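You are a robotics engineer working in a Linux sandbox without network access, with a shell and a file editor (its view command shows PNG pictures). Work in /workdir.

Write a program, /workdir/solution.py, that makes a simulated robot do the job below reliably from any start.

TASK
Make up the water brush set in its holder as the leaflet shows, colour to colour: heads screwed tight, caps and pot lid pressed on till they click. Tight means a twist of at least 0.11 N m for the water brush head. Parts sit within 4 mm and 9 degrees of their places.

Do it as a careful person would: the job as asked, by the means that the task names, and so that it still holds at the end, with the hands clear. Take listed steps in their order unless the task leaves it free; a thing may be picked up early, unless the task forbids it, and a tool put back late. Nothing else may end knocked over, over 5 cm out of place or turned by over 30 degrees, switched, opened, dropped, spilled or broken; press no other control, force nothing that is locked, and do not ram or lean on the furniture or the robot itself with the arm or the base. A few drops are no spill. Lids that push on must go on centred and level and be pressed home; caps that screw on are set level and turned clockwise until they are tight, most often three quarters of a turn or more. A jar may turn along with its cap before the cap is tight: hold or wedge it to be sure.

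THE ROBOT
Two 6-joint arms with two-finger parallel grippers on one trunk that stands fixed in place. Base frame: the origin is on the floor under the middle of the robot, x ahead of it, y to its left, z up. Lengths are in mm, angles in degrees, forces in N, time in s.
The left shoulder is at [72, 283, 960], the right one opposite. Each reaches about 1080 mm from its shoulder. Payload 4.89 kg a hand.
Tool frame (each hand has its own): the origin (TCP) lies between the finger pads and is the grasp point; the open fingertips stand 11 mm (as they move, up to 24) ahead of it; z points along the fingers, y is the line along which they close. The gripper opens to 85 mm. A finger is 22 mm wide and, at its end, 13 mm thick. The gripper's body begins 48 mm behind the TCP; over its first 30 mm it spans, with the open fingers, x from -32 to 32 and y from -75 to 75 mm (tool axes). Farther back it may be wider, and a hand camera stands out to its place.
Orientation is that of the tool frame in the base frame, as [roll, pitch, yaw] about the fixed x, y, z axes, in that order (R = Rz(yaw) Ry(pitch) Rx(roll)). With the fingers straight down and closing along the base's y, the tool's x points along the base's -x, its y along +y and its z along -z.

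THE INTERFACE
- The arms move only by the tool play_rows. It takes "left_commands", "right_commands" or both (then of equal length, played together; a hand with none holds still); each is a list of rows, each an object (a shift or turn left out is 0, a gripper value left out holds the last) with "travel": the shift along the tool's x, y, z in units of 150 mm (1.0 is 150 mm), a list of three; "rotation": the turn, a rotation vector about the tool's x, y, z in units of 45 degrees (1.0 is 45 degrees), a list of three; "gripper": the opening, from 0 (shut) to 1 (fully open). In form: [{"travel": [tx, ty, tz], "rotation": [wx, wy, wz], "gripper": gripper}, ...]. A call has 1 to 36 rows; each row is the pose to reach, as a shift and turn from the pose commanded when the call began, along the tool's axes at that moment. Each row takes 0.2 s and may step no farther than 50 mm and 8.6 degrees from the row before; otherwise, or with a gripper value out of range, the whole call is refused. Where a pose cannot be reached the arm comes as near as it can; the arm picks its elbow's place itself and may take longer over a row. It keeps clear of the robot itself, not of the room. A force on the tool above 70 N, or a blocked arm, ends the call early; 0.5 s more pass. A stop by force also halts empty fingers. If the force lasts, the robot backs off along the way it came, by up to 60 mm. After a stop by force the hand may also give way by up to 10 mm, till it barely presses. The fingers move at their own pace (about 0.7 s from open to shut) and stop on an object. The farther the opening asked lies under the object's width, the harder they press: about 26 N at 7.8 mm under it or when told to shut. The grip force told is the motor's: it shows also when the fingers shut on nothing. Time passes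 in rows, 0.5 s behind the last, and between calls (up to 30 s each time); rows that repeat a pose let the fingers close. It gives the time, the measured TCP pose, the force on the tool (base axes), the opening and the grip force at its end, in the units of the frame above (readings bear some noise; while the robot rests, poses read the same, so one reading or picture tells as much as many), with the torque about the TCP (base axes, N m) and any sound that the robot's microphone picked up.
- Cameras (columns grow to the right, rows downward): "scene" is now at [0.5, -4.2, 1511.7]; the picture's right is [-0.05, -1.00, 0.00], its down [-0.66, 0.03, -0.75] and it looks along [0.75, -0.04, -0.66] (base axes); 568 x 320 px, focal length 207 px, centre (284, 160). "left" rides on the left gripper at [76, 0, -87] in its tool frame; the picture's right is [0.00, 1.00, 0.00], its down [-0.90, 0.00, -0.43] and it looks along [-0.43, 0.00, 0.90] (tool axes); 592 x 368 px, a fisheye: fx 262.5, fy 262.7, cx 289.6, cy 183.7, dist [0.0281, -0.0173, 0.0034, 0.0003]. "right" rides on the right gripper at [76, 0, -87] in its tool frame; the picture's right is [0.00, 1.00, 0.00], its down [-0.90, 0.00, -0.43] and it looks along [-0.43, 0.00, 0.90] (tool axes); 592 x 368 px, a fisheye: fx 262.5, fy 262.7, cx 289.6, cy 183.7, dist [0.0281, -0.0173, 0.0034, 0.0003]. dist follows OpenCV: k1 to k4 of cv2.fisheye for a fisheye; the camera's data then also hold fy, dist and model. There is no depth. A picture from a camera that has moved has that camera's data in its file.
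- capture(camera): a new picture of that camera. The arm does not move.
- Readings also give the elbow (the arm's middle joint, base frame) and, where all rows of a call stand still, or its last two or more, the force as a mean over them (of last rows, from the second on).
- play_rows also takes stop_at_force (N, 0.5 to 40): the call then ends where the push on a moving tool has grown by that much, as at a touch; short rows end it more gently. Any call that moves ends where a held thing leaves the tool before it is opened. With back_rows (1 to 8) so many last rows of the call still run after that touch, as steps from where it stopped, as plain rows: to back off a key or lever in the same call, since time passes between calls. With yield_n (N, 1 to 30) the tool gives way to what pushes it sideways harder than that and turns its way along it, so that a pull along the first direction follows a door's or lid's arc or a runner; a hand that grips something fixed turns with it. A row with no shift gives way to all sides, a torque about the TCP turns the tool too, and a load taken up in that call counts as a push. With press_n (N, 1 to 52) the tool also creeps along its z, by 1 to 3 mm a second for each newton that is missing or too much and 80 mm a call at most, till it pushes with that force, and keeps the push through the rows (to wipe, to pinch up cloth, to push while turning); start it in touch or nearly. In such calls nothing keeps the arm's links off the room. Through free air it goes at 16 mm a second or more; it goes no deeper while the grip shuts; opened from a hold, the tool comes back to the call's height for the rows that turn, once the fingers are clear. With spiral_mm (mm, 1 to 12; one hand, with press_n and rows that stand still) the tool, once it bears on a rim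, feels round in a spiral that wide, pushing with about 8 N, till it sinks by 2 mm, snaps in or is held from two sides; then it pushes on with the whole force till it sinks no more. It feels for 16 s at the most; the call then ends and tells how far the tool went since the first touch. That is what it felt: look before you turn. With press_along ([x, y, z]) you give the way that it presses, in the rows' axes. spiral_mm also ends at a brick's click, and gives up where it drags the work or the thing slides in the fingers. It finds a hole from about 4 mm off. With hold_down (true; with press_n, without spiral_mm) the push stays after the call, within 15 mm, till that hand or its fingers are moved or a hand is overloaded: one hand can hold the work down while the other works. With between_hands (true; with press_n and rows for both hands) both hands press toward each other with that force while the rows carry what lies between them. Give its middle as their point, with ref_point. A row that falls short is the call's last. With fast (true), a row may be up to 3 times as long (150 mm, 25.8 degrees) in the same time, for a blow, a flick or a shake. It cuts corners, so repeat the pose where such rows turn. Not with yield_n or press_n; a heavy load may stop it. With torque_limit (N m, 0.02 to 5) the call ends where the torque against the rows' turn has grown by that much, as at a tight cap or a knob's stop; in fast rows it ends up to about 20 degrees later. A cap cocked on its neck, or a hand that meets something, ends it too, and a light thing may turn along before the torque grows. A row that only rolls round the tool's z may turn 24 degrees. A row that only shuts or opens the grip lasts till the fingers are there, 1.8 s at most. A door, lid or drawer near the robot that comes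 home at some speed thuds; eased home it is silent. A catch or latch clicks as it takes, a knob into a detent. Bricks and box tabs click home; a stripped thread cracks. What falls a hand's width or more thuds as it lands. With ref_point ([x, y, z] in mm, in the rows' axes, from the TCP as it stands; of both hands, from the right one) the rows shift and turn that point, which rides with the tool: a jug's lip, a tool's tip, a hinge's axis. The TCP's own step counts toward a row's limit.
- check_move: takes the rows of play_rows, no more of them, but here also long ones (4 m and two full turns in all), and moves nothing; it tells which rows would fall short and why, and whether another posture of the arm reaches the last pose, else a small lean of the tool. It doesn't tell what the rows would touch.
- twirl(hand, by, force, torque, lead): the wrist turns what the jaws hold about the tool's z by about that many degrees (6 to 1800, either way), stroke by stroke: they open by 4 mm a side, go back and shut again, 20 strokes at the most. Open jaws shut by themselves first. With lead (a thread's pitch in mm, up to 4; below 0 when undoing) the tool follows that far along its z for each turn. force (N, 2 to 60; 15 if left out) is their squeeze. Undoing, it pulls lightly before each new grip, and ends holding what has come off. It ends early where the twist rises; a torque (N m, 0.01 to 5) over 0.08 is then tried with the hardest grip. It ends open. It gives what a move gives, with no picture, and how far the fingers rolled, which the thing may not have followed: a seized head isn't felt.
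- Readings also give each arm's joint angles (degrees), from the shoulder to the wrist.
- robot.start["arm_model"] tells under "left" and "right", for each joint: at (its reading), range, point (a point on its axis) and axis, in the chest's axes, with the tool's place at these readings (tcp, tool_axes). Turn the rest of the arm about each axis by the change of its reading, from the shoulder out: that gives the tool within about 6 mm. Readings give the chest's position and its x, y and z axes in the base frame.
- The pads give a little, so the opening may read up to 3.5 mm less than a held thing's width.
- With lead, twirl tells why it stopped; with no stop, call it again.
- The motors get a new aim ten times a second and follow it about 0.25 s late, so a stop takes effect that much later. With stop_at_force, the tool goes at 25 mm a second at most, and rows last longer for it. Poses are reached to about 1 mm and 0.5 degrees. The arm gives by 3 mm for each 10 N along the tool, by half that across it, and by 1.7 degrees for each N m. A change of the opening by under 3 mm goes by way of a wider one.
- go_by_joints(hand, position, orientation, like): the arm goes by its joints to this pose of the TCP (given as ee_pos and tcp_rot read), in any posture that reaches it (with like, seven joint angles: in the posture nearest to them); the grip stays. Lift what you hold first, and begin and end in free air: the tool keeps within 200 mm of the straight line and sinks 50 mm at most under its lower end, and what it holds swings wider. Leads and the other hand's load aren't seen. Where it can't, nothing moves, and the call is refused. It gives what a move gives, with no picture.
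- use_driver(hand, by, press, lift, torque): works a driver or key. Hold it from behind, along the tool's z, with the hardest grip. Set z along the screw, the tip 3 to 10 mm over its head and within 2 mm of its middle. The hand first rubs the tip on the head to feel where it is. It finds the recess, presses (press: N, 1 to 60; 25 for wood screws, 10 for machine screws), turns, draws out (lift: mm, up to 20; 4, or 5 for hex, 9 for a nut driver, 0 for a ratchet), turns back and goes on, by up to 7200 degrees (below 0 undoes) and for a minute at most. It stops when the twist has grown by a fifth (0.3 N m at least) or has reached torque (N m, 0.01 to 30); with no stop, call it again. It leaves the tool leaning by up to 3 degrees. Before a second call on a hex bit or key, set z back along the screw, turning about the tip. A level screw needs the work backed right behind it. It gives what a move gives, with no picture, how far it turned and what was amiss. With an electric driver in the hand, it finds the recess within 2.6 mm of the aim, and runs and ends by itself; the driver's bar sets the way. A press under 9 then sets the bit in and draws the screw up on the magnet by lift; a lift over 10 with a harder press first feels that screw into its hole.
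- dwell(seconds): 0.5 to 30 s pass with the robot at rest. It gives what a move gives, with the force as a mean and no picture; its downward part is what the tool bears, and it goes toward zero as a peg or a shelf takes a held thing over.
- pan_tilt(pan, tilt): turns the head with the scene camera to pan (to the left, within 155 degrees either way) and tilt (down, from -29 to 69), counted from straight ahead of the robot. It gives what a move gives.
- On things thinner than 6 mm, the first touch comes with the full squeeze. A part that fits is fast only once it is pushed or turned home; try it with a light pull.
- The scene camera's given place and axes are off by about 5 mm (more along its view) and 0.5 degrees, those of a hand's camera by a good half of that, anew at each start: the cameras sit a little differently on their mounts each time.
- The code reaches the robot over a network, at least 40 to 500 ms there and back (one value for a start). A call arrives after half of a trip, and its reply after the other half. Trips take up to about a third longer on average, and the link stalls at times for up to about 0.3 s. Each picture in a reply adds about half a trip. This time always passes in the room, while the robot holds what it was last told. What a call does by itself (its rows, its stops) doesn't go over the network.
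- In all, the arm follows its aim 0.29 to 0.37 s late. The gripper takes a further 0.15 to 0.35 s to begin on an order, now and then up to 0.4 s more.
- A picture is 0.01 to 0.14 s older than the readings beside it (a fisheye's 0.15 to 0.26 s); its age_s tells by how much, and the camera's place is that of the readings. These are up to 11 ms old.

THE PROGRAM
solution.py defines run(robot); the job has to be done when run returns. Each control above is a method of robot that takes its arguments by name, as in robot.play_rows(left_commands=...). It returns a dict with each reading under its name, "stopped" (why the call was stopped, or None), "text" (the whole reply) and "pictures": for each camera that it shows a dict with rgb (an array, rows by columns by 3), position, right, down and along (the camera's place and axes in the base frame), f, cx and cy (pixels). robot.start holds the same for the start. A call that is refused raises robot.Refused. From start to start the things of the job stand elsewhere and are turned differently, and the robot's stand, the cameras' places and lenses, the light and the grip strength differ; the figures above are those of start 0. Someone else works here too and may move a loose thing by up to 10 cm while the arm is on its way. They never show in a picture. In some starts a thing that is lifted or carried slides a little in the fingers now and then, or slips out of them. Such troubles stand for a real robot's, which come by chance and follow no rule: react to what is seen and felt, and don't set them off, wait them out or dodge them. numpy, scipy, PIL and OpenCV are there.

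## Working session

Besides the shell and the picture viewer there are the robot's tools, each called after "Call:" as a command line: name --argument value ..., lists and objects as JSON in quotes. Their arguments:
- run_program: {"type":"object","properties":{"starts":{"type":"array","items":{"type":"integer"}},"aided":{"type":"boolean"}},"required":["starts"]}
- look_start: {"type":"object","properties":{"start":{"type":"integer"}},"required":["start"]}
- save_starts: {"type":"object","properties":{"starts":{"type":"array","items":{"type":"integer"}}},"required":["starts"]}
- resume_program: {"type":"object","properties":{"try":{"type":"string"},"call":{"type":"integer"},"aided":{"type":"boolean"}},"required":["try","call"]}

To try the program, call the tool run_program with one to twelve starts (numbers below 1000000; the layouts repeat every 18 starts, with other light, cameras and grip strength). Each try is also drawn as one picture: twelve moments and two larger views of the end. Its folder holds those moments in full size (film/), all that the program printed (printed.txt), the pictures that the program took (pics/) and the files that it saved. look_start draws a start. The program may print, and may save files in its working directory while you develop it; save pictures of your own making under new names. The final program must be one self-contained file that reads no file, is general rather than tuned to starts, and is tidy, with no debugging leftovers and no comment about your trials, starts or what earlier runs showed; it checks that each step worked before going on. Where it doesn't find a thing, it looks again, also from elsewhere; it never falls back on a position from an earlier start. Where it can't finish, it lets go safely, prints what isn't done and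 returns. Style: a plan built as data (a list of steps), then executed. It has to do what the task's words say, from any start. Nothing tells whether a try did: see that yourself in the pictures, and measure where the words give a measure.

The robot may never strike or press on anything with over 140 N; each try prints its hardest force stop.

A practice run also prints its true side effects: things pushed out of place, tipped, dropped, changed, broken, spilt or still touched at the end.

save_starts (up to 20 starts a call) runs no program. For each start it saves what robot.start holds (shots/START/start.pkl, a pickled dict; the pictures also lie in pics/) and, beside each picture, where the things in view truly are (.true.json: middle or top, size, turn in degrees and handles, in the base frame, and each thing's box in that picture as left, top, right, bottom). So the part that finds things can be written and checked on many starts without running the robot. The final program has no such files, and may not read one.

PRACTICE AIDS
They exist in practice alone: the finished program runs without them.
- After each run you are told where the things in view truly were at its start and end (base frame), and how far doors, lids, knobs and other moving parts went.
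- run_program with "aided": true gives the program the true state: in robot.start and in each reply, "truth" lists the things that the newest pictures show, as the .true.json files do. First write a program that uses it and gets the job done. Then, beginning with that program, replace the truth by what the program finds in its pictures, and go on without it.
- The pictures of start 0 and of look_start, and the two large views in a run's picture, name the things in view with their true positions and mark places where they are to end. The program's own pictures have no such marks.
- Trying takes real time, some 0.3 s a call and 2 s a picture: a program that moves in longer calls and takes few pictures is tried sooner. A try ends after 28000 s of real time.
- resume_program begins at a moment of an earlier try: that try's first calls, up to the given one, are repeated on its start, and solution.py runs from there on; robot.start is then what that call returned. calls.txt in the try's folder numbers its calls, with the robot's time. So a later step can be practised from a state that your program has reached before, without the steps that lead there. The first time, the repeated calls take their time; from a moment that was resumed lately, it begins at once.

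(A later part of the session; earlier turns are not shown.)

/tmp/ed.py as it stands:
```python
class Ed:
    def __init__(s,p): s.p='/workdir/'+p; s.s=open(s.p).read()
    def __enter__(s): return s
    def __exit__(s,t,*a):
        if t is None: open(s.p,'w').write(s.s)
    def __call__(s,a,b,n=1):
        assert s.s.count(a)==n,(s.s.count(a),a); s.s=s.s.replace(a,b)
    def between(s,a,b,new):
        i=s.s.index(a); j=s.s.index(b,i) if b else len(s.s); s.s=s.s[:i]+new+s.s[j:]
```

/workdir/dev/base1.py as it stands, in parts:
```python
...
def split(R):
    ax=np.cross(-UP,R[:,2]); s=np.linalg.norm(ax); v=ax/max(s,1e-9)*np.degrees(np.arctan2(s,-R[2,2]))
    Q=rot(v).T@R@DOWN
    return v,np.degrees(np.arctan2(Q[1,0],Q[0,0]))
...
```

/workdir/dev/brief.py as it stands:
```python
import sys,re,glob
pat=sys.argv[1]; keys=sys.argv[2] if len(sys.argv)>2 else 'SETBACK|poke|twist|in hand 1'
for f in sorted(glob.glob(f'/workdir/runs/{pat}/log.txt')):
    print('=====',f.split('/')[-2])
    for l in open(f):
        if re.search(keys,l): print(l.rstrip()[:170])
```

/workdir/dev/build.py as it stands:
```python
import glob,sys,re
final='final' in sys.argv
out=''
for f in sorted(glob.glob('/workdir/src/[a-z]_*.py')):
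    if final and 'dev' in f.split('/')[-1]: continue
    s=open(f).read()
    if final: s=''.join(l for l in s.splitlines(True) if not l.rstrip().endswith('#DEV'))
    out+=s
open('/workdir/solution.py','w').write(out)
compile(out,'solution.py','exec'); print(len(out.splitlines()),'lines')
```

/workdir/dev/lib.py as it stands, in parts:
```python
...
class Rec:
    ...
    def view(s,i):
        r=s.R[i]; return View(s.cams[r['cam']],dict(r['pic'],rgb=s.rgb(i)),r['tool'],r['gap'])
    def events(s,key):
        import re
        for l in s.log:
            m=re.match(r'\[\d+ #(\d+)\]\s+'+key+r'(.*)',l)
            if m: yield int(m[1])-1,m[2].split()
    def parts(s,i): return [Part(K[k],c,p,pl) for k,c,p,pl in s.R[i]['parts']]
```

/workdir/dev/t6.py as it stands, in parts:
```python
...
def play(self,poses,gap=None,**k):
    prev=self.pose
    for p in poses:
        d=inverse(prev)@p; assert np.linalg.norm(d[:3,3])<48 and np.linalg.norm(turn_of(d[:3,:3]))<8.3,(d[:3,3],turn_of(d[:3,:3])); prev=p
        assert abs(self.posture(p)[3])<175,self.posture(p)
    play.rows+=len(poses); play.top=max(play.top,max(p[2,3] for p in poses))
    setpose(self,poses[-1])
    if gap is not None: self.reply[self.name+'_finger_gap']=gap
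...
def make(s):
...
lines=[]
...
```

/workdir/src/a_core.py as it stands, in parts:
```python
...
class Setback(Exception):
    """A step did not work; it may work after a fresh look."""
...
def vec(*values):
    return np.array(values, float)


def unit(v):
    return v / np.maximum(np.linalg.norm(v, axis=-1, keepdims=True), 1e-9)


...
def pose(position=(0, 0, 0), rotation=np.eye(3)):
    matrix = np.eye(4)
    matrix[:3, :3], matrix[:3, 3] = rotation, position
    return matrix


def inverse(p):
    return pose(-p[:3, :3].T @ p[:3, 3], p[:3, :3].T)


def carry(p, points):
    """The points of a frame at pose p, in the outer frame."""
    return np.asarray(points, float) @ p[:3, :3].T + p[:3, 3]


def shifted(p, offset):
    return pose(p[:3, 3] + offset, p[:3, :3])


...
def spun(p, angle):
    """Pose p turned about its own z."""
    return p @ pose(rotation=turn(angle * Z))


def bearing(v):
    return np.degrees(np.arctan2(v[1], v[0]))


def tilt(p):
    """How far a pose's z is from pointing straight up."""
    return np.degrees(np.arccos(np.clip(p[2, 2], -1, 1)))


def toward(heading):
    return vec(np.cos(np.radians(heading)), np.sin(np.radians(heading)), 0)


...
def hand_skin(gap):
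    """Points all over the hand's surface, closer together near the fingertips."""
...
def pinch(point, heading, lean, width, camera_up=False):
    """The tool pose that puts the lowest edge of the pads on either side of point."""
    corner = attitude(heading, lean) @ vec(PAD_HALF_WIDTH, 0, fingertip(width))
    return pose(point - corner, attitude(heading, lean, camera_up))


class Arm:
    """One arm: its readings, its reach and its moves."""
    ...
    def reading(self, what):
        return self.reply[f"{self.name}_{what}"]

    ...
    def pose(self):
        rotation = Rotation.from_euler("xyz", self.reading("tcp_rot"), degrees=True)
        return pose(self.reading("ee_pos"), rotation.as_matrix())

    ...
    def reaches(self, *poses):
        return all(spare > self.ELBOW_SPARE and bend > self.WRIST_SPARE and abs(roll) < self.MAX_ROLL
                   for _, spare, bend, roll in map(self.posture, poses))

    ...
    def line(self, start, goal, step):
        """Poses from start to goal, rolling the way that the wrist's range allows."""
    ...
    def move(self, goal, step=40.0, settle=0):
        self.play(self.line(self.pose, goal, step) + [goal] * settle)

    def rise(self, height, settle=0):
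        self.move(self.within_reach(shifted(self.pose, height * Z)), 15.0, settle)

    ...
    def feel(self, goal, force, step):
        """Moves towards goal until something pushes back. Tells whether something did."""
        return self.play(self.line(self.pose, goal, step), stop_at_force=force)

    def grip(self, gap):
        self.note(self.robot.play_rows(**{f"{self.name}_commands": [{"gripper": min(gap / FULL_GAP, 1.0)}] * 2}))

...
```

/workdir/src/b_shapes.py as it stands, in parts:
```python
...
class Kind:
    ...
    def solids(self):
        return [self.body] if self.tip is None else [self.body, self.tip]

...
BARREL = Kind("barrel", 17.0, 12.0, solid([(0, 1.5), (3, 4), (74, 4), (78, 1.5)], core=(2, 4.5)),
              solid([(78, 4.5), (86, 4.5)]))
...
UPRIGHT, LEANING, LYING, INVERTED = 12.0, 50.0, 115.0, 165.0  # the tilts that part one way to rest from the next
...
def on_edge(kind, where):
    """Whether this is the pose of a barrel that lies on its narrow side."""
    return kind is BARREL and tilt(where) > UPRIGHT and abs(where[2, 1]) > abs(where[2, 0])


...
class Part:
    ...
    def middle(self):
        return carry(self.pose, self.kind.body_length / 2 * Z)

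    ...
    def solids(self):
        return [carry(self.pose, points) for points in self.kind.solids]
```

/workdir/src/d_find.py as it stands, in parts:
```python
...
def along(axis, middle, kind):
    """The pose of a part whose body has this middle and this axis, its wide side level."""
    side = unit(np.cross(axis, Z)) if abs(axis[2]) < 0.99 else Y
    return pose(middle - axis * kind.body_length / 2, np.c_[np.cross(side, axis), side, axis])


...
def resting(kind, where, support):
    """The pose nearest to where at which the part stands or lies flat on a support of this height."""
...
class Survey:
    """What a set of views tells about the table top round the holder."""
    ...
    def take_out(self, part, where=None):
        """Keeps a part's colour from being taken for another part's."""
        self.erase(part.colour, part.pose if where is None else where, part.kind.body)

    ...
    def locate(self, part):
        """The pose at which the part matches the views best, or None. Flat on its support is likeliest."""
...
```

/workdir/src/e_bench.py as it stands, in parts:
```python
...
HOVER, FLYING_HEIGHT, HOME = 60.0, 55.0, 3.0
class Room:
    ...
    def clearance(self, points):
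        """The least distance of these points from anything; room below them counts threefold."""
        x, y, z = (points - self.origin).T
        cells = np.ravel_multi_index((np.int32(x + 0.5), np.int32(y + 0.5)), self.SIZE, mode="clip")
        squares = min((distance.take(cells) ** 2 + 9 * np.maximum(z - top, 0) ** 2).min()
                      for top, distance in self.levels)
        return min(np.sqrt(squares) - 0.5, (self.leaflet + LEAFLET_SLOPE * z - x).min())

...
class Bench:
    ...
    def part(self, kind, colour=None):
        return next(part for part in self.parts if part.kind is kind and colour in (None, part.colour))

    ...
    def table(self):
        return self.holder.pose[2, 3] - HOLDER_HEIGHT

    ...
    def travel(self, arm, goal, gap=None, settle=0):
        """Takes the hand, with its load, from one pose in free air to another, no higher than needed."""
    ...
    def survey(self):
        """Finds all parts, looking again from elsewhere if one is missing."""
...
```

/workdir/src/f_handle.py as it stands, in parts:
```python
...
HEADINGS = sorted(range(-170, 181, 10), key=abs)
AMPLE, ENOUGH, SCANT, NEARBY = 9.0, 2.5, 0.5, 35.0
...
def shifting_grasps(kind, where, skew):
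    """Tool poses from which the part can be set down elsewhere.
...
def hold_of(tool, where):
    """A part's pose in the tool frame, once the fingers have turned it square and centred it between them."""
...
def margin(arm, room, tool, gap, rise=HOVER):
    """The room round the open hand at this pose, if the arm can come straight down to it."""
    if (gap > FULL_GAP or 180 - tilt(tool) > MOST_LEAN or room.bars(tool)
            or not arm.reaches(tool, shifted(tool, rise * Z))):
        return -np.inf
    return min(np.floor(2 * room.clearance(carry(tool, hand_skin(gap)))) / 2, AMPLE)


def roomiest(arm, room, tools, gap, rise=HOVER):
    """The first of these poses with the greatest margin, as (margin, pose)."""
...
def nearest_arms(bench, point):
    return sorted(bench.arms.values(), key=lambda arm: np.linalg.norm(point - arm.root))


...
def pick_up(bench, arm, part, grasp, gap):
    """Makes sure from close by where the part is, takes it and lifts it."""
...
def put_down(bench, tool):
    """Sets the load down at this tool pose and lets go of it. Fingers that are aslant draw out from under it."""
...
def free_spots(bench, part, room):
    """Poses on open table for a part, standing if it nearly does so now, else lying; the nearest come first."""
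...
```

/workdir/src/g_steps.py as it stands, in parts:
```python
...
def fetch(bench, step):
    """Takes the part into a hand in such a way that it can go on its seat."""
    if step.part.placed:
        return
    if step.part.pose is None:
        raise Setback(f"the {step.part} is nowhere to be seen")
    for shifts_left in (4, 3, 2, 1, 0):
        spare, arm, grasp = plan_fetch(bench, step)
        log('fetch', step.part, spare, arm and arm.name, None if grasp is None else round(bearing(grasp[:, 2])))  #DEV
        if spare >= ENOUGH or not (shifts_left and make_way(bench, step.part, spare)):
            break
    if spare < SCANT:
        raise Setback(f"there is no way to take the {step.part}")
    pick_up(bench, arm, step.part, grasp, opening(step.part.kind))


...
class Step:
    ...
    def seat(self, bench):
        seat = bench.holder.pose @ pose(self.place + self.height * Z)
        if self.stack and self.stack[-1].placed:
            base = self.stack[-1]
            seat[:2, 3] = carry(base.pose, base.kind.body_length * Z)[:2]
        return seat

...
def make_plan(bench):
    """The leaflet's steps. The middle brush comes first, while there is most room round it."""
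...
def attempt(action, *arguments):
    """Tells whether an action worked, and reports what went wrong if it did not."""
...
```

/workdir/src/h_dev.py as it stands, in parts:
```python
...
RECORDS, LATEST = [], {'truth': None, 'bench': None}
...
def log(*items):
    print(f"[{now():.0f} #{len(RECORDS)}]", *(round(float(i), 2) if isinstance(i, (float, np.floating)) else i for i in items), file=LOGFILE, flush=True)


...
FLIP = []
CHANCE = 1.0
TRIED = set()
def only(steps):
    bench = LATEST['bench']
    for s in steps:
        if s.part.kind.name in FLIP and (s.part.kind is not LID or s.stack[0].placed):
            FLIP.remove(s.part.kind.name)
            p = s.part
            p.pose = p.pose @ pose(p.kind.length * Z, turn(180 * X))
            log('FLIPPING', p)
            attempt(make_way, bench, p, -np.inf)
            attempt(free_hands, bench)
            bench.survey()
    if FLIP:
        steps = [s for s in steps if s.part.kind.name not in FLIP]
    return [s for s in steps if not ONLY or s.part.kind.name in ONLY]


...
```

View /workdir/pics/t.png

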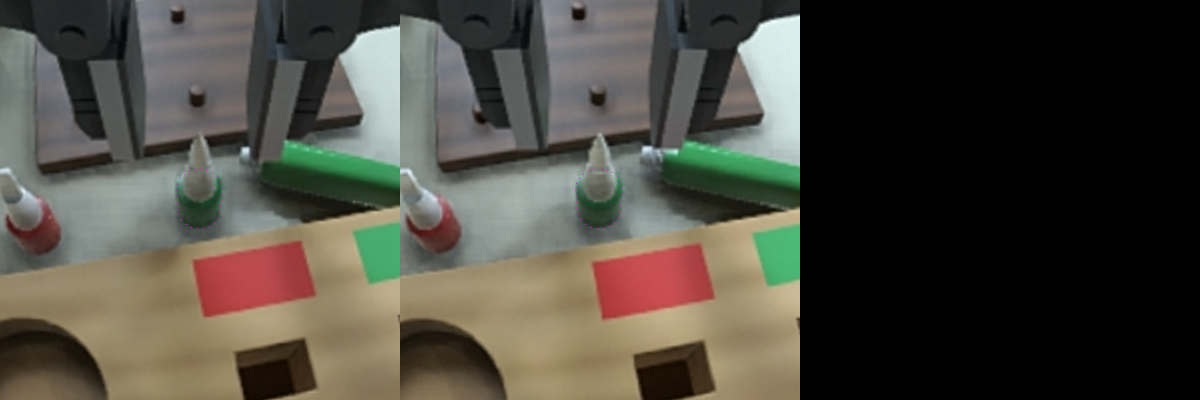

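```bash
cd /workdir && grep -h "hover" runs/02[1-3]_*/log.txt runs/019_*/log.txt | awk '{print $5, $8}' | grep -v None | sort -k2 -n | head -30 | tr '\n' ';'; echo; grep -h "hover" runs/02[1-3]_*/log.txt runs/019_*/log.txt | wc -l; grep -h "hover.*None" runs/02[1-3]_*/log.txt runs/019_*/log.txt | awk '{print $5}' | sort | uniq -c; grep -h "in hand 1" runs/02[2-5]_*/log.txt | sed 's/.*slide/slide/' | sort -k4 -n | head
```

```text
lid 0.0;pot 0.07;barrel 0.21;barrel 0.24;barrel 0.28;barrel 0.31;head 0.41;barrel 0.43;barrel 0.43;barrel 0.44;barrel 0.44;barrel 0.45;barrel 0.45;barrel 0.45;barrel 0.45;barrel 0.45;barrel 0.45;barrel 0.45;barrel 0.45;barrel 0.46;barrel 0.46;barrel 0.46;barrel 0.47;barrel 0.47;barrel 0.47;barrel 0.47;barrel 0.47;barrel 0.47;barrel 0.47;barrel 0.47;
505
slide 0.0 match 0.0 foot [0. 0. 0.]
slide 5.57 match 0.19 foot [-0.6  0.1 -2.8]
slide 3.45 match 0.22 foot [ 0.8 -0.5 -1.8]
slide 0.21 match 0.29 foot [-0.  -0.  -0.1]
slide 0.52 match 0.33 foot [-0.   0.  -0.3]
slide 0.13 match 0.48 foot [0.  0.1 0. ]
slide 0.32 match 0.49 foot [ 0.  -0.   0.2]
slide 1.01 match 0.55 foot [0.3 0.1 0.4]
slide 0.36 match 0.57 foot [0.  0.1 0.2]
slide 0.17 match 0.59 foot [ 0.1  0.1 -0. ]
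```

```bash
cd /workdir && python - <<'E'
exec(open('/tmp/ed.py').read())
with Ed('src/b_shapes.py') as r:
    r('''    fast: bool = False

    def __str__''','''    fast: bool = False
    missed_at: np.ndarray = None

    def __str__''')
with Ed('src/f_handle.py') as r:
    r('''    """Makes sure from close by where the part is, takes it and lifts it."""''',
      '''    """Makes sure from close by where the part is, takes it and lifts it.

    If it was missed here before and a survey has since found it here again, the survey is right."""''')
    r('''    if match is not None and match < 0.4:
        part.pose = None
        raise Setback(f"the {part} is no longer where it was")
    grasp, part.pose = where @ inverse(part.pose) @ grasp, where
''','''    if match is None or match > 0.4:
        grasp, part.pose = where @ inverse(part.pose) @ grasp, where
    elif part.missed_at is None or np.linalg.norm(part.middle - part.missed_at) > 4:
        part.missed_at, part.pose = part.middle, None
        raise Setback(f"the {part} is not seen where it was")
''')
    r('''Fingers that are aslant draw out from under it."""''','''Fingers that are aslant slide out from under it."""''')
    r('''        arm.grip(arm.gap + 4)
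        arm.move(arm.pose @ pose(-15 * Z), step=3)
''','''        arm.grip(arm.gap + 4)
        arm.move(shifted(arm.pose, 1.5 * Z - 16 * unit(tool[2, 1] * tool[:3, 1] * (1, 1, 0))), step=3)
''')
E
cat > dev/t18.py <<'E'
# planning for a recorded state: python dev/t18.py RUN RECORD STEPINDEX
__name__='x'
exec(open('dev/t6.py').read())
r=Rec(sys.argv[1]); i=int(sys.argv[2]); b=make(int(sys.argv[1].split('start')[1])%18); b.holder=r.holder
for p,q in zip(b.parts,r.parts(i)): p.pose,p.placed=q.pose,q.placed
last=max(j for j,_ in r.events('found') if j<=i)
s=Survey(r.holder,[r.view(j) for j in range(last-10,last+1)]); b.seen=s
for p in b.parts:
    if not p.placed: p.pose=s.locate(p)
    else: s.take_out(p)
b.survey=lambda:None
b.plan=make_plan(b); step=next(st for st in b.plan if not st.part.placed); print(step.part,step.part.pose)
t=time.time()
try: fetch(b,step)
except Setback as e: print('SETBACK',e)
print('\n'.join(lines),time.time()-t)
E
python dev/t18.py 023_start9 56
```

```text
red barrel [[ -0.     0.07   1.   858.35]
 [ -0.    -1.     0.07   2.17]
 [  1.    -0.     0.   781.77]
 [  0.     0.     0.     1.  ]]Traceback (most recent call last):
  File "/workdir/dev/t18.py", line 14, in <module>
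    try: fetch(b,step)
         ~~~~~^^^^^^^^
  File "/workdir/src/g_steps.py", line 22, in fetch
    if spare >= ENOUGH or not (shifts_left and make_way(bench, step.part, spare)):
                                               ~~~~~~~~^^^^^^^^^^^^^^^^^^^^^^^^^
  File "/workdir/src/f_handle.py", line 271, in make_way
    pick_up(bench, arm, step.part, grasp, opening(step.part.kind, skew))
    ~~~~~~~^^^^^^^^^^^^^^^^^^^^^^^^^^^^^^^^^^^^^^^^^^^^^^^^^^^^^^^^^^^^^
  File "<string>", line 29, in pick_up
  File "/workdir/src/e_bench.py", line 114, in travel
    arm.play([arm.within_reach(p) for p in path] + [goal] * settle, gap)
    ~~~~~~~~^^^^^^^^^^^^^^^^^^^^^^^^^^^^^^^^^^^^^^^^^^^^^^^^^^^^^^^^^^^^
  File "<string>", line 15, in play
AttributeError: 'function' object has no attribute 'rows'
```

```bash
cd /workdir && sed -i 's/^t=time.time()$/t=time.time(); play.rows=play.top=0/' dev/t18.py && python dev/t18.py 023_start9 56; (timeout 400 python dev/t12.py 3 6 & timeout 520 python dev/t6.py 1 2 9 12 14 | cut -c1-200; wait)
```

```text
red barrel [[ -0.     0.07   1.   858.35]
 [ -0.    -1.     0.07   2.17]
 [  1.    -0.     0.   781.77]
 [  0.     0.     0.     1.  ]]
fetch red barrel -inf None None
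shift red barrel left skew 0 margin 4.5 9.0 from [897.26   4.84 781.77] to [818.17  72.71 745.77] 60
fetch red barrel 9.0 left 60 7.506325721740723
===== 1 [941. -20. 776.]
barrel front ['direct', 'FAIL(s15 -63,-42,-82 there is no wa)', '-20/5.0', 'FAIL(s1 -50,-51,-87 there is no wa)', '0/9.0', 'FAIL(s5 -66,-22,71 there is no wa)'] 39
barrel top ['direct', 'direct', 'direct', 'direct', 'direct', '0/4.5'] 12
head front ['90/9.0', '90/9.0', '0/6.5', '90/9.0', '0/9.0n+0/8.5', '0/9.0n+90/9.0'] 55
cap front ['90/9.0', '0/9.0', '90/5.0', '90/2.5', '40/7.5', '0/9.0'] 45
head top ['direct', 'direct', '0/5.0', 'FAIL(s5 -18,19,-80 there is no wa)', 'FAIL(s14 -13,29,-164 there is no wa)', '0/7.0'] 25
cap top ['0/3.5', 'direct', '20/6.5', '0/8.5', '-40/9.0', 'direct'] 35Traceback (most recent call last):
  File "/workdir/dev/t6.py", line 41, in <module>
    sp,tool=plan_seating(b,step,L.arm,L.hold); b.travel(L.arm,shifted(tool,(HANDLING[step.part.kind].mouth+15)*Z))
                                               ~~~~~~~~^^^^^^^^^^^^^^^^^^^^^^^^^^^^^^^^^^^^^^^^^^^^^^^^^^^^^^^^^^^
  File "/workdir/src/e_bench.py", line 113, in travel
    sabotage(self, arm, path)  #DEV
    ~~~~~~~~^^^^^^^^^^^^^^^^^
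  File "/workdir/src/h_dev.py", line 104, in sabotage
    arm.reply = bench.robot.play_rows(**{f"{arm.name}_commands": rows})
                ^^^^^^^^^^^^^^^^^^^^^
AttributeError: 'Fake' object has no attribute 'play_rows'
```

```bash
cd /workdir && python - <<'E'
exec(open('/tmp/ed.py').read())
with Ed('src/f_handle.py') as r:
    r.s += '''

def drag(bench, part, heading):
    """Presses shut fingers on a lying part and draws it along the table."""
    room, top = bench.room(part), vec(*part.middle[:2], part.solids[0][:, 2].max())
    tools = [pinch(top - behind * toward(way), way, lean, 0)
             for (lean, behind), way in product(((0, 11), (0, 17), (20, 0)), HEADINGS)]
    for arm in nearest_arms(bench, top):
        clear = (tool for tool in tools if margin(arm, room, shifted(tool, NEARBY * toward(heading)), 0) >= SCANT)
        spare, tool = roomiest(arm, room, clear, 0)
        if spare >= SCANT:
            bench.travel(arm, shifted(tool, HOVER * Z), 0, settle=3)
            arm.move(shifted(tool, 12 * Z), step=10)
            arm.feel(shifted(tool, -3 * Z), force=3, step=2)
            log('drag', part, heading, arm.name, spare, round(bearing(-tool[:, 0])), round(180 - tilt(tool)), 'touch at', (arm.pose - tool)[2, 3])  #DEV
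            arm.play(arm.line(arm.pose, shifted(arm.pose, NEARBY * toward(heading)), 3), press_n=5)
            log('dragged', (arm.pose - tool)[:3, 3], arm.reading('wrist_force'))  #DEV
            arm.rise(HOVER)
            return


def drag_clear(bench, part):
    """Draws a part that lies on the table, out of the fingers' reach, the way that there is most room."""
    room, skin = bench.room(part), carry(part.pose, part.kind.skin)
    if tilt(part.pose) > LEANING and skin[:, 2].min() < bench.table + HOME:
        drag(bench, part, max(HEADINGS, key=lambda heading: sum(
            room.clearance(skin + length * toward(heading)) for length in np.linspace(5, NEARBY, 4))))
'''
with Ed('src/g_steps.py') as r:
    r('''    if spare < SCANT:
        raise Setback(f"there is no way to take the {step.part}")''','''    if spare < SCANT:
        drag_clear(bench, step.part)
        raise Setback(f"there was no way to take the {step.part}")''')
with Ed('src/h_dev.py') as r:
    r("CHANCE = 1.0","CHANCE = 0\nSETUPS = ['edge', 'wall', 'wall edge']")
    r('''    bench = LATEST['bench']
    for s in steps:
        if s.part.kind.name in FLIP''','''    bench = LATEST['bench']
    if SETUPS:
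        for s in steps:
            if s.part.kind is BARREL:
                if s.part not in TRIED:
                    TRIED.add(s.part)
                    attempt(set_up, bench, s, SETUPS[len(TRIED) - 1])
                    attempt(free_hands, bench)
                    bench.survey()
                return [s]
    for s in steps:
        if s.part.kind.name in FLIP''')
    r.s += '''

def set_up(bench, step, how):
    part = step.part
    room = bench.room(part)
    holder = bench.holder.pose
    if 'wall' in how:
        spots = [resting(BARREL, along(holder[:3, :3] @ toward(h), carry(holder, (-84, y, 0)), BARREL), bench.table) for y in (0, -15, 15, -30, 30, -45, 45, -60, -75, -90, -105) for h in (90, -90)]
        spots = [w for w in spots if min(room.clearance(carry(shifted(w, d * X), BARREL.skin)) for d in (0, 15, 30)) > 3]
    else:
        spots = list(free_spots(bench, part, room))
    for arm in nearest_arms(bench, part.middle):
        for where in spots[:150]:
            for grasp in shifting_grasps(BARREL, part.pose, 0)[:8]:
                if margin(arm, room, grasp, 27) < 2.5:
                    continue
                for roll in ((66, -66) if 'edge' in how else (0,)):
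                    hold = hold_of(grasp, part.pose)
                    tool = min((shifted(spun(where, spin + roll), 9 * bool(roll) * Z) @ inverse(hold) for spin in (0, 180)), key=lambda p: round(p[2, 2], 1))
                    points = carry(tool, hand_skin(27))
                    if arm.reaches(tool, shifted(tool, 60 * Z)) and room.clearance(points) > 2.5 and (points[:, 2].min() > bench.table - 12):
                        log('SETUP', how, part, arm.name, roll, 'lowest', points[:, 2].min() - bench.table)
                        pick_up(bench, arm, part, grasp, 27)
                        if roll:
                            bench.travel(arm, shifted(tool, HOVER * Z))
                            arm.feel(shifted(tool, -3 * Z), force=3, step=2)
                            part.pose, bench.load = resting(BARREL, arm.pose @ hold, bench.table), None
                            log('height', (arm.pose - tool)[2, 3])
                            arm.move(shifted(arm.pose, 3 * Z))
                            arm.grip(arm.gap + 5)
                            arm.move(arm.pose @ pose(-25 * Z), step=3)
                            arm.rise(HOVER)
                        else:
                            put_down(bench, tool)
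                        if 'wall' in how:
                            if roll:
                                bench.survey()
                            drag(bench, part, 0)
                        return
    log('NO SETUP', how, len(spots))
'''
    r("['edge', 'wall', 'wall edge']","['edge', 'wall', 'edge']")
E
cat > dev/t19.py <<'E'
__name__='x'
exec(open('dev/t6.py').read())
Arm.grip=lambda s,g:None
Arm.feel=lambda s,goal,force,step: s.play(s.line(s.pose,goal,step))
for s in S:
    b=make(s); play.rows=play.top=0; lines.clear(); t=time.time()
    for step,how in zip(b.plan,SETUPS):
        try: set_up(b,step,how)
        except Exception as e: log('EXC',repr(e))
        step.part.pose=step.seat(b); step.part.placed=True; b.load=None
    print(s,' ; '.join(lines),round(time.time()-t),flush=True)
E
timeout 560 python dev/t19.py
```

```text
1 NO SETUP edge 481 ; NO SETUP wall 0 ; NO SETUP edge 1221 38
2 NO SETUP edge 138 ; NO SETUP wall 0 ; NO SETUP edge 655 27
3 NO SETUP edge 393 ; NO SETUP wall 0 ; NO SETUP edge 981 38
4 NO SETUP edge 528 ; NO SETUP wall 0 ; NO SETUP edge 1034 35
5 NO SETUP edge 405 ; NO SETUP wall 0 ; NO SETUP edge 947 33
6 NO SETUP edge 772 ; NO SETUP wall 0 ; NO SETUP edge 1149 34
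8 NO SETUP edge 453 ; NO SETUP wall 0 ; NO SETUP edge 1142 40
9 NO SETUP edge 288 ; NO SETUP wall 4 ; NO SETUP edge 963 39
12 NO SETUP edge 491 ; SETUP wall blue barrel left 0 lowest 1.7397959672319985 ; drag blue barrel 0 left 9.0 0 0 touch at -3.0 ; dragged [35.  0. -3.] [0.4, 0.1, 0.7] ; NO SETUP edge 867 36
13 NO SETUP edge 919 ; NO SETUP wall 0 ; NO SETUP edge 2085 36
14 NO SETUP edge 233 ; NO SETUP wall 0 ; NO SETUP edge 867 36
15 NO SETUP edge 478 ; NO SETUP wall 0 ; NO SETUP edge 1369 25
```

```bash
cd /workdir && python - <<'E'
exec(open('/tmp/ed.py').read())
with Ed('src/h_dev.py') as r:
    r.between("def set_up(",None,'''def set_up(bench, step, how):
    for _ in range(4):
        if not drop_at(bench, step.part, how):
            return
        bench.survey()
        x = carry(inverse(bench.holder.pose), step.part.middle)[0]
        if on_edge(BARREL, step.part.pose) or 'wall' in how and x > -66:
            log('SET UP', how, on_edge(BARREL, step.part.pose), x)
            return


def drop_at(bench, part, how):
    room = bench.room(part)
    holder = bench.holder.pose
    if 'wall' in how:
        spots = [resting(BARREL, along(holder[:3, :3] @ toward(h), carry(holder, (-53, y, 0)), BARREL), bench.table) for y in (0, -15, 15, -30, 30, -45, 45, -60, -75, -90, -105) for h in (90, -90)]
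        spots = [w for w in spots if min(room.clearance(carry(shifted(w, d * X), BARREL.skin)) for d in (0, -15)) > 2]
    else:
        spots = [w for w in free_spots(bench, part, room)]
        spots = sorted(spots, key=lambda w: -min(room.clearance(carry(w, BARREL.skin)), 25))
    for up in (26, 34, 42, 48, 56):
        for arm in nearest_arms(bench, part.middle):
            grasps = [g for g in shifting_grasps(BARREL, part.pose, 0)[:12] if margin(arm, room, g, 27) > 2.5]
            for where, grasp, roll in product(spots[:40], grasps[:4], (72, -72) if 'edge' in how else (0,)):
                hold = hold_of(grasp, part.pose)
                tool = min((shifted(spun(where, spin + roll), up * Z) @ inverse(hold) for spin in (0, 180)), key=lambda p: round(p[2, 2], 1))
                points = carry(tool, hand_skin(27))
                if points[:, 2].min() > bench.table + 4 and arm.reaches(tool, shifted(tool, 75 * Z)) and room.clearance(points) > 4:
                    log('SETUP', how, part, arm.name, roll, 'up', up)
                    pick_up(bench, arm, part, grasp, 27)
                    bench.travel(arm, shifted(tool, 75 * Z))
                    arm.move(tool, step=10, settle=2)
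                    part.pose, bench.load = where, None
                    arm.grip(arm.gap + 9)
                    if roll:
                        arm.move(arm.pose @ pose(-25 * Z), step=25)
                    arm.rise(75)
                    return True
    log('NO SETUP', how, len(spots))
''')
    r('''                    attempt(free_hands, bench)
                    bench.survey()
                return [s]''','''                    if not attempt(set_up, bench, s, SETUPS[len(TRIED) - 1]):
                        attempt(free_hands, bench)
                        bench.survey()
                return [s]''')
    r('''                    attempt(set_up, bench, s, SETUPS[len(TRIED) - 1])
''','')
with Ed('dev/t19.py') as r:
    r("set_up(b,step,how)","drop_at(b,step.part,how)")
    r("for s in S:","for s in map(int,sys.argv[1:]):")
E
(timeout 560 python dev/t19.py 1 2 3 4 5 6 & timeout 560 python dev/t19.py 8 9 12 13 14 15; wait)
```

```text
1 SETUP edge green barrel left 72 up 56 ; SETUP wall blue barrel right 0 up 42 ; SETUP edge red barrel left -72 up 56 15
8 SETUP edge green barrel right -72 up 56 ; SETUP wall blue barrel left 0 up 42 ; SETUP edge red barrel left -72 up 56 16
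2 NO SETUP edge 138 ; SETUP wall blue barrel left 0 up 42 ; NO SETUP edge 655 13
9 SETUP edge green barrel right -72 up 56 ; NO SETUP wall 17 ; SETUP edge red barrel left -72 up 56 15
3 SETUP edge green barrel left 72 up 56 ; SETUP wall blue barrel left 0 up 42 ; SETUP edge red barrel left 72 up 56 15
12 SETUP edge green barrel left -72 up 56 ; SETUP wall blue barrel left 0 up 42 ; NO SETUP edge 867 14
4 NO SETUP edge 528 ; NO SETUP wall 9 ; SETUP edge red barrel left -72 up 56 11
13 SETUP edge green barrel left -72 up 56 ; NO SETUP wall 0 ; SETUP edge red barrel left -72 up 56 16
5 SETUP edge green barrel right -72 up 56 ; SETUP wall blue barrel right 0 up 42 ; SETUP edge red barrel left -72 up 56 13
14 SETUP edge green barrel right -72 up 56 ; NO SETUP wall 0 ; SETUP edge red barrel left 72 up 56 13
6 SETUP edge green barrel left -72 up 56 ; NO SETUP wall 0 ; SETUP edge red barrel left -72 up 56 15
15 NO SETUP edge 478 ; SETUP wall blue barrel left 0 up 42 ; SETUP edge red barrel left 72 up 56 12
```

```bash
cd /workdir && sed -i "s/^CHANCE = 0$/CHANCE = 0\nPATIENCE = 3/" src/h_dev.py && python dev/build.py
```

```text
1785 lines
```

Call:
run_program --starts '[1,3,8,5]' --aided true

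```text
start 1: the program ran to its end; ended at 804 s after 240 calls; force stops 0; side effects: none; picture: runs/026_start1/film.png
truly, at the start (base frame, mm): water brush barrel middle [853.0, 96.0, 746.0], turned -81.0 degrees; water brush barrel middle [810.0, 46.0, 746.0], turned -85.0 degrees; water brush barrel middle [922.0, 151.0, 746.0], turned -100.0 degrees; water pot middle [795.0, -223.0, 761.0], turned -89.0 degrees; water brush head middle [742.0, -234.0, 763.0], turned 127.0 degrees; water brush cap middle [735.0, -44.0, 760.0], turned -152.0 degrees; water brush head middle [874.0, 8.0, 763.0], turned -23.0 degrees; water brush cap middle [835.0, -153.0, 760.0], turned -105.0 degrees; water brush head middle [729.0, -111.0, 762.0], turned -110.0 degrees; water brush cap middle [749.0, -163.0, 760.0], turned -9.0 degrees; water pot lid middle [899.0, -229.0, 746.0], turned 4.0 degrees; thin brush middle [862.0, 233.0, 755.0], turned -90.0 degrees; thick brush middle [862.0, 260.0, 757.0], turned -90.0 degrees; thick brush middle [862.0, 289.0, 757.0], turned -90.0 degrees; notched board middle [847.0, 305.0, 748.0], turned -90.0 degrees; thin brush middle [862.0, 320.0, 755.0], turned -90.0 degrees
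truly, at the end (base frame, mm): water brush barrel middle [875.0, -48.0, 746.0], turned 11.0 degrees; water brush barrel middle [941.0, -19.0, 791.0], turned -90.0 degrees; water brush barrel middle [922.0, 151.0, 746.0], turned -100.0 degrees; water pot middle [795.0, -223.0, 761.0], turned -89.0 degrees; water brush head middle [742.0, -234.0, 763.0], turned 127.0 degrees; water brush cap middle [735.0, -44.0, 760.0], turned -152.0 degrees; water brush head middle [869.0, 40.0, 763.0], turned -17.0 degrees; water brush cap middle [835.0, -153.0, 760.0], turned -105.0 degrees; water brush head middle [729.0, -111.0, 762.0], turned -110.0 degrees; water brush cap middle [749.0, -163.0, 760.0], turned -9.0 degrees; water pot lid middle [899.0, -229.0, 746.0], turned 4.0 degrees; brass knob middle [772.0, 485.0, 750.0], turned -90.0 degrees; thick brush middle [862.0, 376.0, 757.0], turned -90.0 degrees; thin brush middle [862.0, 349.0, 755.0], turned -90.0 degrees; thin brush middle [862.0, 320.0, 755.0], turned -90.0 degrees; spacer sleeve middle [832.0, 595.0, 760.0], turned -90.0 degrees
Setback: something is in the way of the green head.
Setback: there was no way to take the blue barrel.
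Setback: there was no way to take the blue barrel.
Not done: blue barrel, red barrel, green head, blue head, red head, green cap, blue cap, red cap, white pot, yellow lid.

start 3: the program ran to its end; ended at 948 s after 292 calls; force stops 0; side effects: none; picture: runs/026_start3/film.png
truly, at the start (base frame, mm): water brush barrel middle [741.0, 101.0, 746.0], turned -92.0 degrees; water brush barrel middle [689.0, 44.0, 746.0], turned -71.0 degrees; water brush barrel middle [770.0, 160.0, 746.0], turned -114.0 degrees; water pot middle [650.0, -193.0, 761.0], turned 25.0 degrees; water brush head middle [833.0, -219.0, 763.0], turned 135.0 degrees; water brush cap middle [735.0, -196.0, 760.0], turned -99.0 degrees; water brush head middle [782.0, -121.0, 763.0], turned -91.0 degrees; water brush cap middle [884.0, -229.0, 760.0], turned -178.0 degrees; water brush head middle [693.0, 140.0, 762.0], turned 167.0 degrees; water brush cap middle [766.0, 59.0, 760.0], turned -143.0 degrees; water pot lid middle [754.0, -227.0, 746.0], turned -75.0 degrees; thick brush middle [762.0, 260.0, 757.0], turned -90.0 degrees; thin brush middle [762.0, 233.0, 755.0], turned -90.0 degrees; thick brush middle [762.0, 289.0, 757.0], turned -90.0 degrees; thin brush middle [762.0, 320.0, 755.0], turned -90.0 degrees; notched board middle [747.0, 305.0, 748.0], turned -90.0 degrees
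truly, at the end (base frame, mm): water brush barrel middle [775.0, -14.0, 746.0], turned 0.0 degrees; water brush barrel middle [841.0, -20.0, 791.0], turned -91.0 degrees; water brush barrel middle [770.0, 160.0, 746.0], turned -114.0 degrees; water pot middle [650.0, -193.0, 761.0], turned 25.0 degrees; water brush head middle [833.0, -219.0, 763.0], turned 135.0 degrees; water brush cap middle [735.0, -196.0, 760.0], turned -99.0 degrees; water brush head middle [772.0, -138.0, 763.0], turned -132.0 degrees; water brush cap middle [884.0, -229.0, 760.0], turned -178.0 degrees; water brush head middle [693.0, 140.0, 762.0], turned 167.0 degrees; water brush cap middle [772.0, 73.0, 760.0], turned 109.0 degrees; water pot lid middle [754.0, -227.0, 746.0], turned -75.0 degrees; brass knob middle [672.0, 485.0, 750.0], turned -90.0 degrees; thick brush middle [762.0, 376.0, 757.0], turned -90.0 degrees; thin brush middle [762.0, 349.0, 755.0], turned -90.0 degrees; thin brush middle [762.0, 320.0, 755.0], turned -90.0 degrees; notched board middle [747.0, 305.0, 748.0], turned -90.0 degrees
Setback: there was no way to take the blue barrel.
Setback: there was no way to take the blue barrel.
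Setback: there was no way to take the blue barrel.
Not done: blue barrel, red barrel, green head, blue head, red head, green cap, blue cap, red cap, white pot, yellow lid.

start 8: the program ran to its end; ended at 1509 s after 481 calls; force stops 0; side effects: none; picture: runs/026_start8/film.png
truly, at the start (base frame, mm): water brush barrel middle [772.0, 142.0, 746.0], turned -94.0 degrees; water brush barrel middle [760.0, 95.0, 746.0], turned -98.0 degrees; water brush barrel middle [820.0, 187.0, 746.0], turned -87.0 degrees; water pot middle [732.0, -176.0, 761.0], turned 100.0 degrees; water brush head middle [720.0, -108.0, 763.0], turned 72.0 degrees; water brush cap middle [879.0, -209.0, 760.0], turned 82.0 degrees; water brush head middle [742.0, 211.0, 763.0], turned -99.0 degrees; water brush cap middle [849.0, 130.0, 760.0], turned -155.0 degrees; water brush head middle [691.0, 52.0, 762.0], turned -5.0 degrees; water brush cap middle [729.0, -15.0, 768.0], turned -66.0 degrees; water pot lid middle [825.0, -233.0, 746.0], turned 147.0 degrees; thin brush middle [812.0, 370.0, 755.0], turned -90.0 degrees; thick brush middle [812.0, 339.0, 757.0], turned -90.0 degrees; thin brush middle [812.0, 399.0, 755.0], turned -90.0 degrees; thick brush middle [812.0, 426.0, 757.0], turned -90.0 degrees; thick brush middle [812.0, 310.0, 757.0], turned -90.0 degrees
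truly, at the end (base frame, mm): water brush barrel middle [891.0, 74.0, 791.0], turned -90.0 degrees; water brush barrel middle [891.0, 30.0, 791.0], turned 90.0 degrees; water brush barrel middle [891.0, -15.0, 791.0], turned 90.0 degrees; water pot middle [732.0, -176.0, 761.0], turned 100.0 degrees; water brush head middle [720.0, -108.0, 763.0], turned 72.0 degrees; water brush cap middle [879.0, -209.0, 760.0], turned 82.0 degrees; water brush head middle [731.0, 280.0, 763.0], turned 172.0 degrees; water brush cap middle [828.0, 126.0, 748.0], turned -32.0 degrees; water brush head middle [691.0, 52.0, 762.0], turned -5.0 degrees; water brush cap middle [729.0, -15.0, 768.0], turned -66.0 degrees; water pot lid middle [825.0, -233.0, 746.0], turned 147.0 degrees; brass knob middle [722.0, 535.0, 750.0], turned -90.0 degrees; thick brush middle [812.0, 426.0, 757.0], turned -90.0 degrees; thin brush middle [812.0, 399.0, 755.0], turned -90.0 degrees; thin brush middle [812.0, 370.0, 755.0], turned -90.0 degrees; notched board middle [797.0, 355.0, 748.0], turned -90.0 degrees
Setback: the blue barrel is not seen where it was.
Not done: green head, blue head, red head, green cap, blue cap, red cap, white pot, yellow lid.

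start 5: the program ran to its end; ended at 1291 s after 397 calls; force stops 0; side effects: none; picture: runs/026_start5/film.png
truly, at the start (base frame, mm): water brush barrel middle [687.0, 50.0, 746.0], turned -94.0 degrees; water brush barrel middle [750.0, -12.0, 746.0], turned -91.0 degrees; water brush barrel middle [808.0, 112.0, 746.0], turned -89.0 degrees; water pot middle [682.0, -264.0, 761.0], turned 162.0 degrees; water brush head middle [765.0, -57.0, 763.0], turned -29.0 degrees; water brush cap middle [663.0, -24.0, 760.0], turned 10.0 degrees; water brush head middle [787.0, -302.0, 763.0], turned -13.0 degrees; water brush cap middle [642.0, -203.0, 760.0], turned 98.0 degrees; water brush head middle [738.0, 99.0, 762.0], turned 86.0 degrees; water brush cap middle [693.0, 109.0, 760.0], turned 54.0 degrees; water pot lid middle [840.0, -289.0, 746.0], turned 90.0 degrees; peg board middle [712.0, -115.0, 747.0], turned -90.0 degrees; thick brush middle [762.0, 210.0, 757.0], turned -90.0 degrees; thick brush middle [762.0, 239.0, 757.0], turned -90.0 degrees; thin brush middle [762.0, 183.0, 755.0], turned -90.0 degrees; notched board middle [747.0, 255.0, 748.0], turned -90.0 degrees
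truly, at the end (base frame, mm): water brush barrel middle [841.0, -26.0, 791.0], turned -90.0 degrees; water brush barrel middle [841.0, -71.0, 791.0], turned 90.0 degrees; water brush barrel middle [841.0, -116.0, 791.0], turned -90.0 degrees; water pot middle [682.0, -264.0, 761.0], turned 162.0 degrees; water brush head middle [765.0, -33.0, 763.0], turned -17.0 degrees; water brush cap middle [663.0, -24.0, 760.0], turned 10.0 degrees; water brush head middle [787.0, -302.0, 763.0], turned -13.0 degrees; water brush cap middle [642.0, -203.0, 760.0], turned 98.0 degrees; water brush head middle [738.0, 99.0, 762.0], turned 86.0 degrees; water brush cap middle [693.0, 109.0, 760.0], turned 54.0 degrees; water pot lid middle [840.0, -289.0, 746.0], turned 90.0 degrees; brass knob middle [672.0, 435.0, 750.0], turned -90.0 degrees; spacer sleeve middle [732.0, 545.0, 760.0], turned -90.0 degrees; thick brush middle [762.0, 326.0, 757.0], turned -90.0 degrees; thin brush middle [762.0, 299.0, 755.0], turned -90.0 degrees; thin brush middle [762.0, 270.0, 755.0], turned -90.0 degrees
Setback: there was no way to take the blue barrel.
Setback: there was no way to take the blue barrel.
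Setback: the left arm stopped in row 11 (left hand): the arm was blocked (forearm on something outside); the commanded pose is now the measured one.
Not done: green head, blue head, red head, green cap, blue cap, red cap, white pot, yellow lid.
```

```bash
cd /workdir; python dev/brief.py '026_*' 'SETBACK|SETUP|SET UP|drag|shift|put down|DONE|blocked|found (blue) barrel' | cut -c1-190
```

```text
===== 026_start1
[67 #12] found blue barrel [849.4  95.7 746. ] 1.02 <off [0.3 0.3 0. ] tilt 90/90 z [740.0, 752.0]>
[67 #12] SETUP edge green barrel left 72 up 56
[187 #24] found blue barrel [849.4  95.8 746. ] 1.01 <off [0.4 0.4 0. ] tilt 90/90 z [740.0, 752.0]>
[187 #24] NO SETUP edge 483
[254 #27] DONE green barrel
[315 #38] found blue barrel [849.4  95.8 746. ] 0.99 <off [0.3 0.4 0. ] tilt 90/90 z [740.0, 752.0]>
[315 #38] SETUP wall blue barrel right 0 up 42
[424 #50] found blue barrel [881.6 -51.4 746. ] 0.92 <off [-0.2  0.5  0. ] tilt 90/90 z [740.0, 752.0]>
[424 #50] SET UP wall False -58.96
[424 #50] shift green head left skew 0 margin 0.5 9.0 from [874.    8.  747.5] to [867.2  40.7 747.5] -180
[460 #51] blocked at [-0.3  0.9  4.6] [-0.4, -0.9, -0.5] [0.02, -0.02, -0.01]
[460 #51] SETBACK something is in the way of the green head
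[529 #62] found blue barrel [881.5 -51.3 746. ] 0.9 <off [-0.3  0.6  0. ] tilt 90/90 z [740.0, 752.0]>
[529 #62] shift green head left skew 0 margin 1.5 9.0 from [873.9   7.9 747.5] to [867.2  40.7 747.5] -180
[580 #63] put down green head height -0.08
[604 #63] drag blue barrel -100 right 9.0 0 0 touch at -0.15
[608 #63] dragged [ -5.6 -34.   -0.2] [-0.8, 2.4, 5.2]
[610 #63] SETBACK there was no way to take the blue barrel
[672 #74] found blue barrel [875.5 -85.8 746. ] 0.94 <off [-0.3  0.1  0. ] tilt 90/90 z [740.0, 752.0]>
[715 #74] drag blue barrel 90 right 9.0 0 0 touch at -0.25
[718 #74] dragged [-0.3 34.7 -0.3] [0.7, -1.1, 4.8]
[720 #74] SETBACK there was no way to take the blue barrel
[782 #85] found blue barrel [875.1 -51.2 746. ] 0.91 <off [-0.7  0.7  0. ] tilt 90/90 z [740.0, 752.0]>
===== 026_start3
[64 #12] found blue barrel [737.2 101.2 745.8] 0.91 <off [ 0.2  0.1 -0.2] tilt 90/90 z [740.0, 752.0]>
[64 #12] SETUP edge green barrel left -72 up 56
[183 #24] found blue barrel [737.4 101.2 745.8] 0.88 <off [ 0.4  0.1 -0.2] tilt 90/90 z [740.0, 752.0]>
[183 #24] SETUP edge green barrel left -72 up 56
[292 #36] found blue barrel [737.3 101.4 745.8] 0.69 <off [ 0.3  0.3 -0.2] tilt 90/90 z [740.0, 752.0]>
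[292 #36] NO SETUP edge 380
[364 #39] DONE green barrel
[426 #50] found blue barrel [737.3 101.3 745.8] 0.89 <off [ 0.3  0.2 -0.2] tilt 90/90 z [740.0, 752.0]>
[426 #50] SETUP wall blue barrel left 0 up 42
[534 #62] found blue barrel [787.2 -50.6 745.8] 0.89 <off [ 0.2  0.4 -0.2] tilt 90/90 z [740.0, 752.0]>
[534 #62] SET UP wall False -53.45
[534 #62] shift green head right skew 0 margin 7.0 9.0 from [ 782.6 -120.5  747.3] to [ 772.3 -137.9  747.3] -180
[587 #63] put down green head height -0.26
[609 #63] drag blue barrel 110 right 8.5 0 0 touch at 0.37
[612 #63] dragged [-11.5  32.3   0.2] [0.8, -1.5, 4.2]
[614 #63] SETBACK there was no way to take the blue barrel
[672 #74] found blue barrel [774.8 -17.5 745.8] 0.92 <off [-0.2  0.5 -0.2] tilt 90/90 z [740.0, 752.0]>
[672 #74] shift red cap left skew 0 margin 9.0 9.0 from [765.9  59.1 760.3] to [772.1  72.1 760.3] -180
[724 #75] put down red cap height -0.13
[752 #75] drag blue barrel -80 right 9.0 0 0 touch at 0.17
[756 #75] dragged [  7.3 -34.6   0.1] [-0.4, 1.6, 4.2]
[758 #75] SETBACK there was no way to take the blue barrel
[816 #86] found blue barrel [781.2 -52.6 745.8] 0.92 <off [ 0.2  0.4 -0.2] tilt 90/90 z [740.0, 752.0]>
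[861 #86] drag blue barrel 100 right 9.0 0 0 touch at 0.17
[864 #86] dragged [-5.4 34.4 -0. ] [-0.6, -1.8, 6.1]
[866 #86] SETBACK there was no way to take the blue barrel
[924 #97] found blue barrel [775.  -17.6 745.8] 0.92 <off [ 0.   0.4 -0.2] tilt 90/90 z [740.0, 752.0]>
===== 026_start5
[72 #12] found blue barrel [683.2  49.9 746.2] 0.96 <off [ 0.2 -0.4  0.2] tilt 90/90 z [740.0, 752.0]>
[72 #12] SETUP edge green barrel right -72 up 56
[196 #24] found blue barrel [683.2  49.9 746.2] 0.95 <off [ 0.2 -0.4  0.2] tilt 90/90 z [740.0, 752.0]>
[196 #24] NO SETUP edge 409
[196 #24] shift green barrel right skew 0 margin 9.0 9.0 from [763.6  -3.  746.2] to [ 764.9 -229.2  746.2] -45
[252 #25] put down green barrel height 0.71
[302 #28] DONE green barrel
[366 #39] found blue barrel [683.2  49.8 746.2] 0.94 <off [ 0.2 -0.5  0.2] tilt 90/90 z [740.0, 752.0]>
[366 #39] SETUP wall blue barrel right 0 up 42
[485 #51] found blue barrel [ 783.6 -119.1  746.2] 0.91 <off [ 0.2 -0.1  0.2] tilt 90/90 z [740.0, 752.0]>
[485 #51] SET UP wall False -56.79
[485 #51] shift blue head right skew 0 margin 4.0 9.0 from [764.6 -56.9 747.7] to [764.8 -34.2 747.7] -180
[543 #52] put down blue head height 0.2
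[547 #52] shift blue head right skew 0 margin 9.0 9.0 from [766.4 -35.8 747.7] to [764.8 -34.2 747.7] -180
[577 #53] put down blue head height 0.5
[599 #53] drag blue barrel -100 right 9.0 0 0 touch at -0.0
[603 #53] dragged [ -4.  -33.1  -0.3] [1.5, 1.0, 4.5]
[605 #53] SETBACK there was no way to take the blue barrel
[669 #64] found blue barrel [ 778.3 -154.   746.2] 0.88 <off [-0.2 -0.1  0.2] tilt 90/90 z [740.0, 752.0]>
[712 #64] drag blue barrel -100 right 9.0 0 0 touch at 0.1
[715 #64] dragged [ -5.  -33.1  -0.3] [-0.1, 1.3, 5.2]
[718 #64] SETBACK there was no way to take the blue barrel
[782 #75] found blue barrel [ 772.9 -187.6  746.2] 0.9 <off [-0.6  0.3  0.2] tilt 90/90 z [740.0, 752.0]>
[782 #75] shift blue barrel right skew 0 margin 8.0 9.0 from [ 772.9 -187.6  746.2] to [ 749.9 -289.2  746.2] 60
[844 #76] put down blue barrel height -0.19
[909 #78] DONE blue barrel
[974 #89] SETUP edge red barrel left -72 up 56
[1023 #90] SETBACK the left arm stopped in row 11 (left hand): the arm was blocked (forearm on something outside); the commanded pose is now the measured one
[1038 #90] put down red barrel height -0.2
[1111 #101] shift red barrel left skew 0 margin 9.0 9.0 from [804.  111.4 746.2] to [809.8  85.8 746.2] -75
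[1158 #102] put down red barrel height 2.91
[1202 #105] DONE red barrel
===== 026_start8
[63 #12] found blue barrel [768.4 142.3 746.1] 1.01 <off [0.4 0.1 0.1] tilt 90/90 z [740.0, 752.0]>
[63 #12] SETUP edge green barrel left 72 up 56
[178 #24] found blue barrel [768.4 142.4 746.1] 0.99 <off [0.4 0.1 0.1] tilt 90/90 z [740.0, 752.0]>
[178 #24] SETUP edge green barrel right -72 up 56
[303 #36] found blue barrel [768.4 142.3 746.1] 1.0 <off [0.4 0.  0.1] tilt 90/90 z [740.0, 752.0]>
[303 #36] SETUP edge green barrel right -72 up 56
[426 #48] found blue barrel [768.3 142.4 746.1] 1.01 <off [0.3 0.1 0.1] tilt 90/90 z [740.0, 752.0]>
[426 #48] SETUP edge green barrel right -72 up 56
[546 #60] found blue barrel [768.4 142.3 746.1] 1.02 <off [0.4 0.1 0.1] tilt 90/90 z [740.0, 752.0]>
[546 #60] shift green barrel right skew 0 margin 9.0 9.0 from [ 799.8 -181.7  746.1] to [ 813.3 -158.2  746.1] -60
[602 #61] put down green barrel height -0.94
[647 #64] DONE green barrel
[705 #75] found blue barrel [768.3 142.3 746.1] 0.98 <off [0.3 0.1 0.1] tilt 90/90 z [740.0, 752.0]>
[705 #75] SETUP wall blue barrel left 0 up 42
[729 #76] SETBACK the blue barrel is not seen where it was
[791 #87] found blue barrel [718.6 178.  746.1] 0.96 <off [0.5 0.2 0.1] tilt 90/90 z [740.0, 752.0]>
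[791 #87] shift blue barrel left skew 0 margin 9.0 9.0 from [718.6 178.  746.1] to [708.7 171.9 746.1] -60
[844 #88] put down blue barrel height 0.49
[882 #91] DONE blue barrel
[945 #102] SETUP edge red barrel left -72 up 56
[1065 #114] SETUP edge red barrel left -72 up 56
[1185 #126] SETUP edge red barrel left -72 up 56
[1316 #138] NO SETUP edge 1086
[1316 #138] shift red barrel left skew 0 margin 9.0 9.0 from [740.5 234.  746.1] to [738.8 186.9 746.1] -15
[1367 #139] put down red barrel height 0.66
[1424 #142] DONE red barrel
```

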